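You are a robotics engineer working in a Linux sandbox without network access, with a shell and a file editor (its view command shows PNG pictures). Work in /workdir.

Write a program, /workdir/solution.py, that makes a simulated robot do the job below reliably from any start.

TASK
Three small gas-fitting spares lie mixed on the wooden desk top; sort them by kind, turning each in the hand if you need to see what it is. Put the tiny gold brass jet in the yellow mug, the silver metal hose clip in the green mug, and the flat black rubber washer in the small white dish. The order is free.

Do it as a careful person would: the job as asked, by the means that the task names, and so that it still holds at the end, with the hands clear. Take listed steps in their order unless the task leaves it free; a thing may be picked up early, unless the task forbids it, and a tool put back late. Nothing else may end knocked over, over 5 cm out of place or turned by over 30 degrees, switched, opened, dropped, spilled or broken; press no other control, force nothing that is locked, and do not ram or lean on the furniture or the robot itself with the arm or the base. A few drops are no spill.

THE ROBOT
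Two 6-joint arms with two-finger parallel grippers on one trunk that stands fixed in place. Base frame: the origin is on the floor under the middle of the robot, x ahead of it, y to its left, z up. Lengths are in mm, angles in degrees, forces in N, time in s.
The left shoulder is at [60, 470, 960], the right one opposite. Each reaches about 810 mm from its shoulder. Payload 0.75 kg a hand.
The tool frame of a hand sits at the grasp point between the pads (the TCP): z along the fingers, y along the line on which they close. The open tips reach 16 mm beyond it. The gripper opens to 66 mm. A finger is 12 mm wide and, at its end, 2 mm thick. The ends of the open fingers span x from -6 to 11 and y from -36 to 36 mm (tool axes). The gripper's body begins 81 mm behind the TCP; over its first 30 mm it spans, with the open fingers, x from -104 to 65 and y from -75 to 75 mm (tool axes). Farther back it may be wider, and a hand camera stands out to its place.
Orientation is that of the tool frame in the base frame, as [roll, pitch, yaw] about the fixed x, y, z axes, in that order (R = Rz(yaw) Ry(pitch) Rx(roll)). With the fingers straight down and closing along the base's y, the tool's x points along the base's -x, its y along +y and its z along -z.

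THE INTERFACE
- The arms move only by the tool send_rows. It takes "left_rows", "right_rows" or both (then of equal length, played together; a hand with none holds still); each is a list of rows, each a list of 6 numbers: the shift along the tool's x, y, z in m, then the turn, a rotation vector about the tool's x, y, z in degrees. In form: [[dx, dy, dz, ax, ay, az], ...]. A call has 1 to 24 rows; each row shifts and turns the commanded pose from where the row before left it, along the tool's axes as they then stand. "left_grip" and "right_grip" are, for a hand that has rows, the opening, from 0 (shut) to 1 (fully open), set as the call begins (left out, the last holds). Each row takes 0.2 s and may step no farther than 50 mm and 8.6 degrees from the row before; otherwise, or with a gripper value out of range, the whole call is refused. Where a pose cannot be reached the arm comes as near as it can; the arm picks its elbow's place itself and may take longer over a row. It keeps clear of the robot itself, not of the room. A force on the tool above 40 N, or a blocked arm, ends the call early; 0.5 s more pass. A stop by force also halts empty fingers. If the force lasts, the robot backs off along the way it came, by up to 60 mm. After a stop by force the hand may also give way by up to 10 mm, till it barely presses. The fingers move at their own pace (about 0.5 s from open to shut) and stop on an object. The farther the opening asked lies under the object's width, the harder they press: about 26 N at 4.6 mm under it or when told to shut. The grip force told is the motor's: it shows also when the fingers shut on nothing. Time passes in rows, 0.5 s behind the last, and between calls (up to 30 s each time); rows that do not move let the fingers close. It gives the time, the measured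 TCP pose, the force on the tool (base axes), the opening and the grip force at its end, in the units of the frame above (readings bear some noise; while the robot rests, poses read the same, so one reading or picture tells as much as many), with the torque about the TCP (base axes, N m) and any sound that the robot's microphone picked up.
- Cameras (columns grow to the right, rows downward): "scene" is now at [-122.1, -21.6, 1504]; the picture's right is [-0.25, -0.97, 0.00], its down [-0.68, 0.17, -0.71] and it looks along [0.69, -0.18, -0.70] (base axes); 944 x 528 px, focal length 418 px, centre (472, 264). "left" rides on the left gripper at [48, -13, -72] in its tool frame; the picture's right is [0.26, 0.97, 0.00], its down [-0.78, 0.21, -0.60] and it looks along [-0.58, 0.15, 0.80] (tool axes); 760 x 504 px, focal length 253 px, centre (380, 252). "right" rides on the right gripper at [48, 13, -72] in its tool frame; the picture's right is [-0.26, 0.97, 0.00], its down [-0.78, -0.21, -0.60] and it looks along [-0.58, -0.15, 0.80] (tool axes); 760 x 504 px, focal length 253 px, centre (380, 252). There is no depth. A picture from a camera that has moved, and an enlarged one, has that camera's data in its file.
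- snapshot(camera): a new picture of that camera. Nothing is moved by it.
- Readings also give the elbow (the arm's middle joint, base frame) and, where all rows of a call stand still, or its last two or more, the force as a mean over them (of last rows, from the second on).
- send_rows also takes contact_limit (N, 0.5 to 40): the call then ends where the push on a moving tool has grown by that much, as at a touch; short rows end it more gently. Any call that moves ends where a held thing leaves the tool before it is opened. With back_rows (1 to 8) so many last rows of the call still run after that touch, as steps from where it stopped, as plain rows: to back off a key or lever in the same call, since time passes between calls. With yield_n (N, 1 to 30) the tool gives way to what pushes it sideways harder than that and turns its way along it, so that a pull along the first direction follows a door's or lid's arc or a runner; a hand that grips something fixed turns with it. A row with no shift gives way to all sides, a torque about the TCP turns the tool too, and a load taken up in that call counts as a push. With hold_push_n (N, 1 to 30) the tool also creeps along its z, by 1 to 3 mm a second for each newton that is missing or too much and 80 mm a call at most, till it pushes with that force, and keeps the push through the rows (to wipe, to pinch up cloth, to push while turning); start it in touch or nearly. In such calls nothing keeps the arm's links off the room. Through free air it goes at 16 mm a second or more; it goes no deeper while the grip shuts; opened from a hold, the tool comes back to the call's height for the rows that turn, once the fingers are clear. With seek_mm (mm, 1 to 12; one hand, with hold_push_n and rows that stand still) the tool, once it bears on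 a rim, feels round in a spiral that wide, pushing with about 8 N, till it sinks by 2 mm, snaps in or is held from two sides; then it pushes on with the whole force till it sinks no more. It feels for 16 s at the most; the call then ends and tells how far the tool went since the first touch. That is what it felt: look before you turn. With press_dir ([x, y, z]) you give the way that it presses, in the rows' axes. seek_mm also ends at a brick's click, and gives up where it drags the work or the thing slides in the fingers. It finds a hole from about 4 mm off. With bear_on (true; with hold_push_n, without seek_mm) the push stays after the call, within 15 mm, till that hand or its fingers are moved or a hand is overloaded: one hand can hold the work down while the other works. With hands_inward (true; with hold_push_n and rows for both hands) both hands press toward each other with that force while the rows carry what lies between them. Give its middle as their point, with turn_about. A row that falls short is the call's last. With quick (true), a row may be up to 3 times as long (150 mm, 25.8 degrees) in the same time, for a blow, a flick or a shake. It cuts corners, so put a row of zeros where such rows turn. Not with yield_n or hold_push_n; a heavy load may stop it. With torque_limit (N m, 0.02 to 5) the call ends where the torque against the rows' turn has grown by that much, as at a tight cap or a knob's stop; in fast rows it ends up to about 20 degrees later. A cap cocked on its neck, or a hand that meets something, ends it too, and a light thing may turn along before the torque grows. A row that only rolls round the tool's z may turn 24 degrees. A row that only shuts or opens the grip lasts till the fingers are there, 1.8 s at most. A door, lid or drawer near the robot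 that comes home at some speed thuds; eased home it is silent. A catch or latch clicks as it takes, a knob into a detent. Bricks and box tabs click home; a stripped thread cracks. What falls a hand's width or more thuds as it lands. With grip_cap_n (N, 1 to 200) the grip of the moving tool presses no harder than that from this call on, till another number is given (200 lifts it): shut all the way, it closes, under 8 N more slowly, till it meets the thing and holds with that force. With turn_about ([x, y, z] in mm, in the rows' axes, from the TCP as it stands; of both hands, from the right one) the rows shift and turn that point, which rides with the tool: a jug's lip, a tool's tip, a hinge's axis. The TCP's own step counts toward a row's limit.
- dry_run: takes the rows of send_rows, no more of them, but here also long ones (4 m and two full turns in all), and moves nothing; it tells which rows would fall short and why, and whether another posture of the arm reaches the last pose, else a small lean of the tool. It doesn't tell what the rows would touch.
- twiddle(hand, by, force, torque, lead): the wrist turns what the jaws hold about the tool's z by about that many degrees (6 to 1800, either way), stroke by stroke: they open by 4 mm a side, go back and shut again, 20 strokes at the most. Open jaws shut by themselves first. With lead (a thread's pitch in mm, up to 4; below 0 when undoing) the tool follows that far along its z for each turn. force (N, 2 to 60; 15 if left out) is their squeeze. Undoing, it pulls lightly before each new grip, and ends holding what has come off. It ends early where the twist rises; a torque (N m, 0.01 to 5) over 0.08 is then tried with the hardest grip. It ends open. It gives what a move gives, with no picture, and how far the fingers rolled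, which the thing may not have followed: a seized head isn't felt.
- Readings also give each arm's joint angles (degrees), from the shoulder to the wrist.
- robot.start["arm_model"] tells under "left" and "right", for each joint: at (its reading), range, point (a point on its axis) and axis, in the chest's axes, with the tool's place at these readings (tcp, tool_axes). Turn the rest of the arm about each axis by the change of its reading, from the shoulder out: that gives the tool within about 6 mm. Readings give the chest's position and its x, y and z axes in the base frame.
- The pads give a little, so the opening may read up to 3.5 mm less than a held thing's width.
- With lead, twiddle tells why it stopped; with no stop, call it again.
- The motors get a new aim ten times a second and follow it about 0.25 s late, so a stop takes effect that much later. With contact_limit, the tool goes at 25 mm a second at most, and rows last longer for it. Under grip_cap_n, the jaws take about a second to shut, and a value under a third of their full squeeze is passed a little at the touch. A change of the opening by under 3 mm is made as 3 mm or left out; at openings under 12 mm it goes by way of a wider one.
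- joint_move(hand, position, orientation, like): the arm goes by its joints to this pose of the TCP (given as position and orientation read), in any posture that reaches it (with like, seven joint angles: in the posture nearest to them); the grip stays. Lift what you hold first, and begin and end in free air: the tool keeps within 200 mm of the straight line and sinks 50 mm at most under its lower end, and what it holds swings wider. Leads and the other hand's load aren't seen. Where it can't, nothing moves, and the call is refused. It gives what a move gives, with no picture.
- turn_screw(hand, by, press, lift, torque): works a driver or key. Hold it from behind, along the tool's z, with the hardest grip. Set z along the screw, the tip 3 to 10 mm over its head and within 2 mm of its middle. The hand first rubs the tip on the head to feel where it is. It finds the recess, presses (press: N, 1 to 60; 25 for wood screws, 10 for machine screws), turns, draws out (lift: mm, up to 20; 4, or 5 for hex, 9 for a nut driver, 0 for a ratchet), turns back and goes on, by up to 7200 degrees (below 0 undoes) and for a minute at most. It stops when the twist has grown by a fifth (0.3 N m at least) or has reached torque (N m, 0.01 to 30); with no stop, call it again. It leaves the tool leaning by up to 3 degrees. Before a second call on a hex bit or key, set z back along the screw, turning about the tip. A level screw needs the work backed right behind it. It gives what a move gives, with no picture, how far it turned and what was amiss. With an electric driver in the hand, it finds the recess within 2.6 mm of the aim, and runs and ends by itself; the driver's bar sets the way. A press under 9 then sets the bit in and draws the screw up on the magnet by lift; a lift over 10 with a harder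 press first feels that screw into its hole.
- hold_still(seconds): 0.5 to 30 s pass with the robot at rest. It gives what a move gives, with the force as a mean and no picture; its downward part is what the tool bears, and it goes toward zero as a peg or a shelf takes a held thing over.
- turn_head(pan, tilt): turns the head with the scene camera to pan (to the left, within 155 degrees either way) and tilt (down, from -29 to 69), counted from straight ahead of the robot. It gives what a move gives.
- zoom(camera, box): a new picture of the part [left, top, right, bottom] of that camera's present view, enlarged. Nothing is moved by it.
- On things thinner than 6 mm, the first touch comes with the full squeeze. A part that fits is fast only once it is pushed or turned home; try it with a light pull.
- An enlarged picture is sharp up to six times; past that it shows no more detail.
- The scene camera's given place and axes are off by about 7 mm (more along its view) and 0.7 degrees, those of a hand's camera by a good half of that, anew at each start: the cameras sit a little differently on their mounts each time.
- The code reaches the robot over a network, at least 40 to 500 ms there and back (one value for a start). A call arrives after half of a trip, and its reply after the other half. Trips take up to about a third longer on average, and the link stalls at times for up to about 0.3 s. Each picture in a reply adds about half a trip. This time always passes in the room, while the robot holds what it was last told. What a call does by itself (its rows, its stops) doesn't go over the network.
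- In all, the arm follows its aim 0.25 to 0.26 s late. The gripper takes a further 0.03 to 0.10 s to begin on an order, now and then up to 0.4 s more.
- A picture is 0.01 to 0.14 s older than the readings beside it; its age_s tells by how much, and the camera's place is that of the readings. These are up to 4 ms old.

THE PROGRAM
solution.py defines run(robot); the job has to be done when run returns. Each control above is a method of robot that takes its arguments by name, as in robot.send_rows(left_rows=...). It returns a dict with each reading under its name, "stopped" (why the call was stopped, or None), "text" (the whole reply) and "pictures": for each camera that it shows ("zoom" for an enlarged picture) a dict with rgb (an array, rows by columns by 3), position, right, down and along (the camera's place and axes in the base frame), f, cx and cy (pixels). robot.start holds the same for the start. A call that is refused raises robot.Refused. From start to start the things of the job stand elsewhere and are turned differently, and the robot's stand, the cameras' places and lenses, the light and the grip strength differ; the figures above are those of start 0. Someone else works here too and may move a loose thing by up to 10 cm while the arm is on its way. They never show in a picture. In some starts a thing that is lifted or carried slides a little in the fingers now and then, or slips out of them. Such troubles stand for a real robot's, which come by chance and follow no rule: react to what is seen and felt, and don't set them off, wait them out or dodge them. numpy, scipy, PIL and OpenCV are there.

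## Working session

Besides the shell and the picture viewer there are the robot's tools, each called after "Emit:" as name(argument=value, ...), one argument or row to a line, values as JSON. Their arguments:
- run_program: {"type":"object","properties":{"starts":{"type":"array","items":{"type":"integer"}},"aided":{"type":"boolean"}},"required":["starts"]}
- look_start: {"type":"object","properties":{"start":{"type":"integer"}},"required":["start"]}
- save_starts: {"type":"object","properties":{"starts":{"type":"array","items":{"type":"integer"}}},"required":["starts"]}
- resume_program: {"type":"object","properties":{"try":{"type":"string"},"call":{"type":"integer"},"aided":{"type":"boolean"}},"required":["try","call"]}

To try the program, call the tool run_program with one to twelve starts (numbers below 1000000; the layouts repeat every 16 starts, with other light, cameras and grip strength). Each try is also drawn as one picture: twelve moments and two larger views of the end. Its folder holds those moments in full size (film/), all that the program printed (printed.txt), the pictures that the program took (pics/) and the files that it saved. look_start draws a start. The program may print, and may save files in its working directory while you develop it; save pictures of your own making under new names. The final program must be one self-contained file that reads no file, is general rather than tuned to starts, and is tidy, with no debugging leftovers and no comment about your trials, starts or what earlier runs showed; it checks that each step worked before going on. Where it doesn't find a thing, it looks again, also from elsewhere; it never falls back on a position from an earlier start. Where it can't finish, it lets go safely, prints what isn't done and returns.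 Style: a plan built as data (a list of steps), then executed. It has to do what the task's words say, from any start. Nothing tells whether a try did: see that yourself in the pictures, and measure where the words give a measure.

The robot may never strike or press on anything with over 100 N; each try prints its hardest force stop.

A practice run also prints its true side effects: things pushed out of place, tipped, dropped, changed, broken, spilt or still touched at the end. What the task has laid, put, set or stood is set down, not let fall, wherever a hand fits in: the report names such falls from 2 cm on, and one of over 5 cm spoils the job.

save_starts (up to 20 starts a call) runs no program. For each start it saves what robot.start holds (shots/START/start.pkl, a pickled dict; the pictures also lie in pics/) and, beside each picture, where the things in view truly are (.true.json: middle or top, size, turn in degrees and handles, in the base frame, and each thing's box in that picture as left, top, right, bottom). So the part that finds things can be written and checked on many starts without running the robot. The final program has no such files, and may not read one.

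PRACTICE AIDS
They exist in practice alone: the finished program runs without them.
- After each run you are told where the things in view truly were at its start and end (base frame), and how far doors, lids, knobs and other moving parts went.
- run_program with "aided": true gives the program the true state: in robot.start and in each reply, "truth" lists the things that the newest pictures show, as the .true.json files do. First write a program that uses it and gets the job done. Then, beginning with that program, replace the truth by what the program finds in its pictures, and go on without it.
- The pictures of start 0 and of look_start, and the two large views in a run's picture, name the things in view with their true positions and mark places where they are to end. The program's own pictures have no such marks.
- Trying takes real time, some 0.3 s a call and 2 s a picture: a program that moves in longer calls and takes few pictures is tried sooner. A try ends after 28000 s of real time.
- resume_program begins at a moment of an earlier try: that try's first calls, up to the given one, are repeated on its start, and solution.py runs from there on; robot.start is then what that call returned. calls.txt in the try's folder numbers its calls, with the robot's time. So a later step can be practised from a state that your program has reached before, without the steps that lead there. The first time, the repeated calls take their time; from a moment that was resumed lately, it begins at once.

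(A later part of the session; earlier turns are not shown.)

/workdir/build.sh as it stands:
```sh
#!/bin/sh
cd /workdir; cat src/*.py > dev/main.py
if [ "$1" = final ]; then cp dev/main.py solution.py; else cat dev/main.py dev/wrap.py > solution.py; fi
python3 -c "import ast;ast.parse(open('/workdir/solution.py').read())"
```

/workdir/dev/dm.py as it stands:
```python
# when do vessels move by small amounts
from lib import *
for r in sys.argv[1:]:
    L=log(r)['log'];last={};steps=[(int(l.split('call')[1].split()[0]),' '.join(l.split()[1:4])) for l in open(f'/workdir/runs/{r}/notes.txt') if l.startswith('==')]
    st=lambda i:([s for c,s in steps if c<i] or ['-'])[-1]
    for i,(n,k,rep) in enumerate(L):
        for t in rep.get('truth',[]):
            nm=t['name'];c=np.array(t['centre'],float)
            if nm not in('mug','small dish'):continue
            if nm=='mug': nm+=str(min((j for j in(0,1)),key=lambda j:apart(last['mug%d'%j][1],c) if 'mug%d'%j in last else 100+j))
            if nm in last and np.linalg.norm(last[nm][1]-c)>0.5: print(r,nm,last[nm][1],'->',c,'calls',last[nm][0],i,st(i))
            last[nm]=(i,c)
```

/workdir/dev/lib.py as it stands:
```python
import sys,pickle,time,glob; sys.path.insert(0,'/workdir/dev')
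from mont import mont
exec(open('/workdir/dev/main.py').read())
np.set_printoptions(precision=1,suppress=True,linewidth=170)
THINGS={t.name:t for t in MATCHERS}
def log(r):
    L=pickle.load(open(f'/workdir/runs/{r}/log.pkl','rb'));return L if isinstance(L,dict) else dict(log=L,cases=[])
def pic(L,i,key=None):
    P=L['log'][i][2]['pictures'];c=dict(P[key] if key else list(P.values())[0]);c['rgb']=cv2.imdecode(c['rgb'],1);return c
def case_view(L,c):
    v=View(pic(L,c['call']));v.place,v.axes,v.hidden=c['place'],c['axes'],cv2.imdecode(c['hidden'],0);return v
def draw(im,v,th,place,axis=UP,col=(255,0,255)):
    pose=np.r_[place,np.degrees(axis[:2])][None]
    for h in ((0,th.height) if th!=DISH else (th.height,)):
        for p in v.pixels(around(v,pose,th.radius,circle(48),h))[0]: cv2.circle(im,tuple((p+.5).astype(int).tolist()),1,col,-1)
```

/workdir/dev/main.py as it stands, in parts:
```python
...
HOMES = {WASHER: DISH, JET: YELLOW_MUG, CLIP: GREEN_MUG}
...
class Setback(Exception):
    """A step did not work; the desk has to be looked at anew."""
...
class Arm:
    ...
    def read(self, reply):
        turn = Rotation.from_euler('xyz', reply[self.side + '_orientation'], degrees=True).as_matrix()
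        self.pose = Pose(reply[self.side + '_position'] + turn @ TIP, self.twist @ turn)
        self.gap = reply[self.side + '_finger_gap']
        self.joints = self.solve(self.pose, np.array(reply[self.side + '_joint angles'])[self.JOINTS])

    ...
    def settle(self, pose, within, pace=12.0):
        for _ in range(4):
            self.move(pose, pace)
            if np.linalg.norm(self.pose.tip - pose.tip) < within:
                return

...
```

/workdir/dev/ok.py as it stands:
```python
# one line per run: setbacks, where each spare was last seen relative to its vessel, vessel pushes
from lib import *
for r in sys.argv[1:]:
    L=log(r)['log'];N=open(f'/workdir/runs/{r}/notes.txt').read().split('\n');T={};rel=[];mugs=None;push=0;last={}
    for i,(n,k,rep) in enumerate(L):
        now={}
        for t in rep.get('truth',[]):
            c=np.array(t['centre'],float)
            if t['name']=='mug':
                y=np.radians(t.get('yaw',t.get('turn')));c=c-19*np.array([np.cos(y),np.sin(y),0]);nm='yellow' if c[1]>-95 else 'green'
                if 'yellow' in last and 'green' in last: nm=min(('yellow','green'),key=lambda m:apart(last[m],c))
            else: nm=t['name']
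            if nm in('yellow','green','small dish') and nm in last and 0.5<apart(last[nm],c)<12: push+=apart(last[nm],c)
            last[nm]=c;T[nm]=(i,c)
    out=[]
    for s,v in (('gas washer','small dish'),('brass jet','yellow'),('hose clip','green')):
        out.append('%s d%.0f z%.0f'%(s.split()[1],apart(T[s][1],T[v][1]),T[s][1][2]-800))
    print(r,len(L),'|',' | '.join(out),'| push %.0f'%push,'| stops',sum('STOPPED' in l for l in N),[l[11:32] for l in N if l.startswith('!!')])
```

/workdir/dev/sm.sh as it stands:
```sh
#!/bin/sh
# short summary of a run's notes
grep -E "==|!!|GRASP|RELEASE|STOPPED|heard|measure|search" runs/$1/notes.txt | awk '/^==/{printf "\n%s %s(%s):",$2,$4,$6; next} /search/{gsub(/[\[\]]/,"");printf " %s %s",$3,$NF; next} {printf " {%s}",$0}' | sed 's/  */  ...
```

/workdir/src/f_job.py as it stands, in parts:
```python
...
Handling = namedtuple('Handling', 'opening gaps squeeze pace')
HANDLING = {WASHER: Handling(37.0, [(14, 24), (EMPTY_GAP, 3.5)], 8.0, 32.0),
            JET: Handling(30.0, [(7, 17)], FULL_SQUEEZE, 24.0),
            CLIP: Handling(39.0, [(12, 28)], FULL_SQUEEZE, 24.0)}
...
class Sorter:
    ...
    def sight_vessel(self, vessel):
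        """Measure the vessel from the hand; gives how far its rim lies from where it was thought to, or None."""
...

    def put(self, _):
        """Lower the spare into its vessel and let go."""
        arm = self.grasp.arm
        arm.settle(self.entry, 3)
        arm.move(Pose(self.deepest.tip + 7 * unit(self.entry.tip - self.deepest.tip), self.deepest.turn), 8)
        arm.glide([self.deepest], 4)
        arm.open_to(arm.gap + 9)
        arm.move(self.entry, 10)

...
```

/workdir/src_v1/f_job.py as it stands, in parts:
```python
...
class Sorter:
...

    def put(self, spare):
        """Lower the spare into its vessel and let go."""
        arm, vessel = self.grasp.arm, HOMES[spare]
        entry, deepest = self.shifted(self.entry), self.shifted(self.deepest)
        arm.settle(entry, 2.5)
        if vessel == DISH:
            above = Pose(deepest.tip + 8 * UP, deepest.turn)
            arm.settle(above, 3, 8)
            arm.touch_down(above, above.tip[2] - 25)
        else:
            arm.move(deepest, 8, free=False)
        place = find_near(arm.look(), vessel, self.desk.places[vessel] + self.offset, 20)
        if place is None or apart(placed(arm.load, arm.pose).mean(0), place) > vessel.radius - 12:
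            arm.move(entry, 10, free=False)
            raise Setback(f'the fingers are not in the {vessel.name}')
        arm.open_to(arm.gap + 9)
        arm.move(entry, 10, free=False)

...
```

Emit:
resume_program(
  try="026_start173",
  call=126,
  aided=true,
)

```text
start 173: the program ran to its end; ended at 232 s after 56 calls; force stops 0; side effects: none; picture: runs/027_start173/film.png
truly, at the start (base frame, mm): mug middle [608.0, -40.0, 847.0], turned 0.0 degrees; hose clip middle [430.0, -64.0, 804.0], turned 113.0 degrees; mug middle [598.0, -150.0, 847.0], turned 0.0 degrees; gas washer middle [519.0, -27.0, 801.0], turned 92.0 degrees; small dish middle [498.0, 70.0, 818.0], turned -168.0 degrees; gas receipt middle [530.0, -300.0, 800.0], its own corners [[469.0, -360.0, 800.0], [567.0, -378.0, 800.0], [591.0, -240.0, 800.0], [493.0, -222.0, 800.0]], 100% lying open; calculator equals key middle [518.0, 202.0, 825.0], slid to -0.0 (shut 0.0, open 3.0); calculator zero key middle [516.0, 231.0, 825.0], slid to -0.0 (shut 0.0, open 3.0); calculator plus key middle [549.0, 175.0, 825.0], slid to -0.0 (shut 0.0, open 3.0); calculator nine key middle [547.0, 204.0, 825.0], slid to -0.0 (shut 0.0, open 3.0); calculator clear key middle [514.0, 259.0, 825.0], slid to -0.0 (shut 0.0, open 3.0); garlic roll middle [508.0, -491.0, 823.0]; calculator eight key middle [545.0, 233.0, 825.0], slid to -0.0 (shut 0.0, open 3.0); calculator minus key middle [578.0, 177.0, 825.0], slid to -0.0 (shut 0.0, open 3.0); calculator seven key middle [543.0, 261.0, 825.0], slid to -0.0 (shut 0.0, open 3.0); calculator six key middle [575.0, 206.0, 825.0], slid to -0.0 (shut 0.0, open 3.0)
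truly, at the end (base frame, mm): mug middle [608.0, -40.0, 847.0], turned 0.0 degrees; mug middle [571.0, -163.0, 847.0], turned 1.0 degrees; gas washer middle [498.0, 73.0, 805.0], turned 120.0 degrees; small dish middle [498.0, 70.0, 818.0], turned -168.0 degrees; calculator clear key middle [514.0, 259.0, 825.0], slid to -0.0 (shut 0.0, open 3.0); calculator zero key middle [516.0, 231.0, 825.0], slid to -0.0 (shut 0.0, open 3.0); calculator equals key middle [518.0, 202.0, 825.0], slid to -0.0 (shut 0.0, open 3.0); calculator seven key middle [543.0, 261.0, 825.0], slid to -0.0 (shut 0.0, open 3.0); calculator eight key middle [545.0, 233.0, 825.0], slid to -0.0 (shut 0.0, open 3.0); garlic roll middle [508.0, -491.0, 823.0]; gas receipt middle [530.0, -300.0, 800.0], its own corners [[469.0, -360.0, 800.0], [567.0, -378.0, 800.0], [591.0, -240.0, 800.0], [493.0, -222.0, 800.0]], 100% lying open; calculator nine key middle [547.0, 204.0, 825.0], slid to -0.0 (shut 0.0, open 3.0); calculator four key middle [571.0, 264.0, 825.0], slid to -0.0 (shut 0.0, open 3.0); calculator five key middle [573.0, 235.0, 825.0], slid to -0.0 (shut 0.0, open 3.0); calculator plus key middle [549.0, 175.0, 825.0], slid to -0.0 (shut 0.0, open 3.0); calculator six key middle [575.0, 206.0, 825.0], slid to -0.0 (shut 0.0, open 3.0)
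truly, parts that move: calculator equals key slides from 0 (shut) to 3 (open) mm: -0 at the start, -0 to -0 on the way, -0 at the end; calculator zero key slides from 0 (shut) to 3 (open) mm: -0 at the start, -0 to -0 on the way, -0 at the end; calculator plus key slides from 0 (shut) to 3 (open) mm: -0 at the start, -0 to -0 on the way, -0 at the end; calculator nine key slides from 0 (shut) to 3 (open) mm: -0 at the start, -0 to -0 on the way, -0 at the end; calculator clear key slides from 0 (shut) to 3 (open) mm: -0 at the start, -0 to -0 on the way, -0 at the end; calculator eight key slides from 0 (shut) to 3 (open) mm: -0 at the start, -0 to -0 on the way, -0 at the end; calculator minus key slides from 0 (shut) to 3 (open) mm: -0 at the start, -0 to -0 on the way, -0 at the end; calculator seven key slides from 0 (shut) to 3 (open) mm: -0 at the start, -0 to -0 on the way, -0 at the end
Done: rubber washer into the white dish
Done: brass jet into the yellow mug
Done: hose clip into the green mug
calls 56 pics 21 cpu 8
```

```bash
cd /workdir; dev/sm.sh 027_start173 | cut -c1-250; cd dev; python3 ok.py 027_start173; python3 dm.py 027_start173; cd ..; ./build.sh; grep -n "mkresume\|_init\b" solution.py | head
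```

```text
free_hands jet(3):
locate jet(5): dish 0.95 mug 0.86 mug 0.80 washer 0.30 jet 0.68 clip 0.38 { GRASP right swivel -75 lean 27 knee 10 clear 0.7 handles [0, -5]}
approach jet(8): jet 0.72 jet 0.67 jet 0.72 jet 0.71 jet 0.70 jet 0.67
land jet(23): jet 0.65 jet 0.64
grip jet(41):
carry jet(43): dish 0.95 mug 0.62 mug 0.00 { RELEASE lean 35 entry [-12.3 -9.9 109. ] deep [ 4.1 3.3 79. ]} mug 0.49 { measure yellow mug [597.6 -33.8 792. ] [ 3.1 -0.8] 0.80}
put jet(47):
confirm jet(52):
inspect -(53): dish 0.95 mug 0.86 mug 0.80 washer 0.31 jet 0.15 clip 0.42
tidy -(56):
027_start173 57 | washer d3 z5 | jet d17 z12 | clip d15 z11 | push 4 | stops 0 []
027_start173 mug1 [ 569. -160.  847.] -> [ 571. -162.  847.] calls 23 24 land brass jet
027_start173 mug1 [ 571. -162.  847.] -> [ 571. -163.  848.] calls 25 26 land brass jet
027_start173 mug1 [ 571. -163.  848.] -> [ 571. -163.  847.] calls 26 27 land brass jet
```

```bash
cd /workdir; python3 - <<'E'
def sub(f,a,b):
    t=open(f).read(); assert t.count(a)==1,(f,a,t.count(a)); open(f,'w').write(t.replace(a,b))
F='src/f_job.py'
sub(F,'''    def put(self, _):
        """Lower the spare into its vessel and let go."""
        arm = self.grasp.arm
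        arm.settle(self.entry, 3)
''','''    def put(self, spare):
        """Lower the spare into its vessel and let go."""
        arm = self.grasp.arm
        arm.settle(self.entry, 3)
        error = self.sight_vessel(HOMES[spare])
        if error is not None and np.linalg.norm(error[:2]) > 12:
            raise Setback(f'the {HOMES[spare].name} was moved')
''')
sub(F,"JET: Handling(30.0, [(7, 17)]","JET: Handling(30.0, [(5.5, 17)]")
E
./build.sh; python3 -m pyflakes dev/main.py 2>&1 | head; python3 - <<'E'
import re,ast
t=open('/workdir/dev/main.py').read();tr=ast.parse(t)
names=[n.name for n in ast.walk(tr) if isinstance(n,(ast.FunctionDef,ast.ClassDef))]+[x.id for n in tr.body if isinstance(n,ast.Assign) for x in n.targets if isinstance(x,ast.Name)]
print([n for n in set(names) if len(re.findall(r'\b'+n+r'\b',t))<2])
for f in ast.walk(tr):
    if isinstance(f,ast.FunctionDef):
        used={n.id for n in ast.walk(f) if isinstance(n,ast.Name) and isinstance(n.ctx,ast.Load)}
        st={n.id for n in ast.walk(f) if isinstance(n,ast.Name) and isinstance(n.ctx,ast.Store)}|{a.arg for a in f.args.args}
        u=st-used-{'_','self'}
        if u: print(f.name,u)
attrs=set(re.findall(r'self\.(\w+)',t));print([a for a in attrs if len(re.findall(r'\.'+a+r'\b',t))<2 and 'def '+a not in t])
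E
sed -n '/def sight_vessel/,$p' src/f_job.py | head -5
```

```text
python3.13: No module named pyflakes
[]
['REACH', 'STRAIGHTEST_ELBOW', 'painted']
    def sight_vessel(self, vessel):
        """Measure the vessel from the hand; gives how far its rim lies from where it was thought to, or None."""
        expected, view = self.desk.places[vessel], self.grasp.arm.look()
        place = find(view, vessel, expected - 115, expected + 115, expected[2], caution=-0.25)
        fit = None if place is None else measure(view, vessel, place)
```

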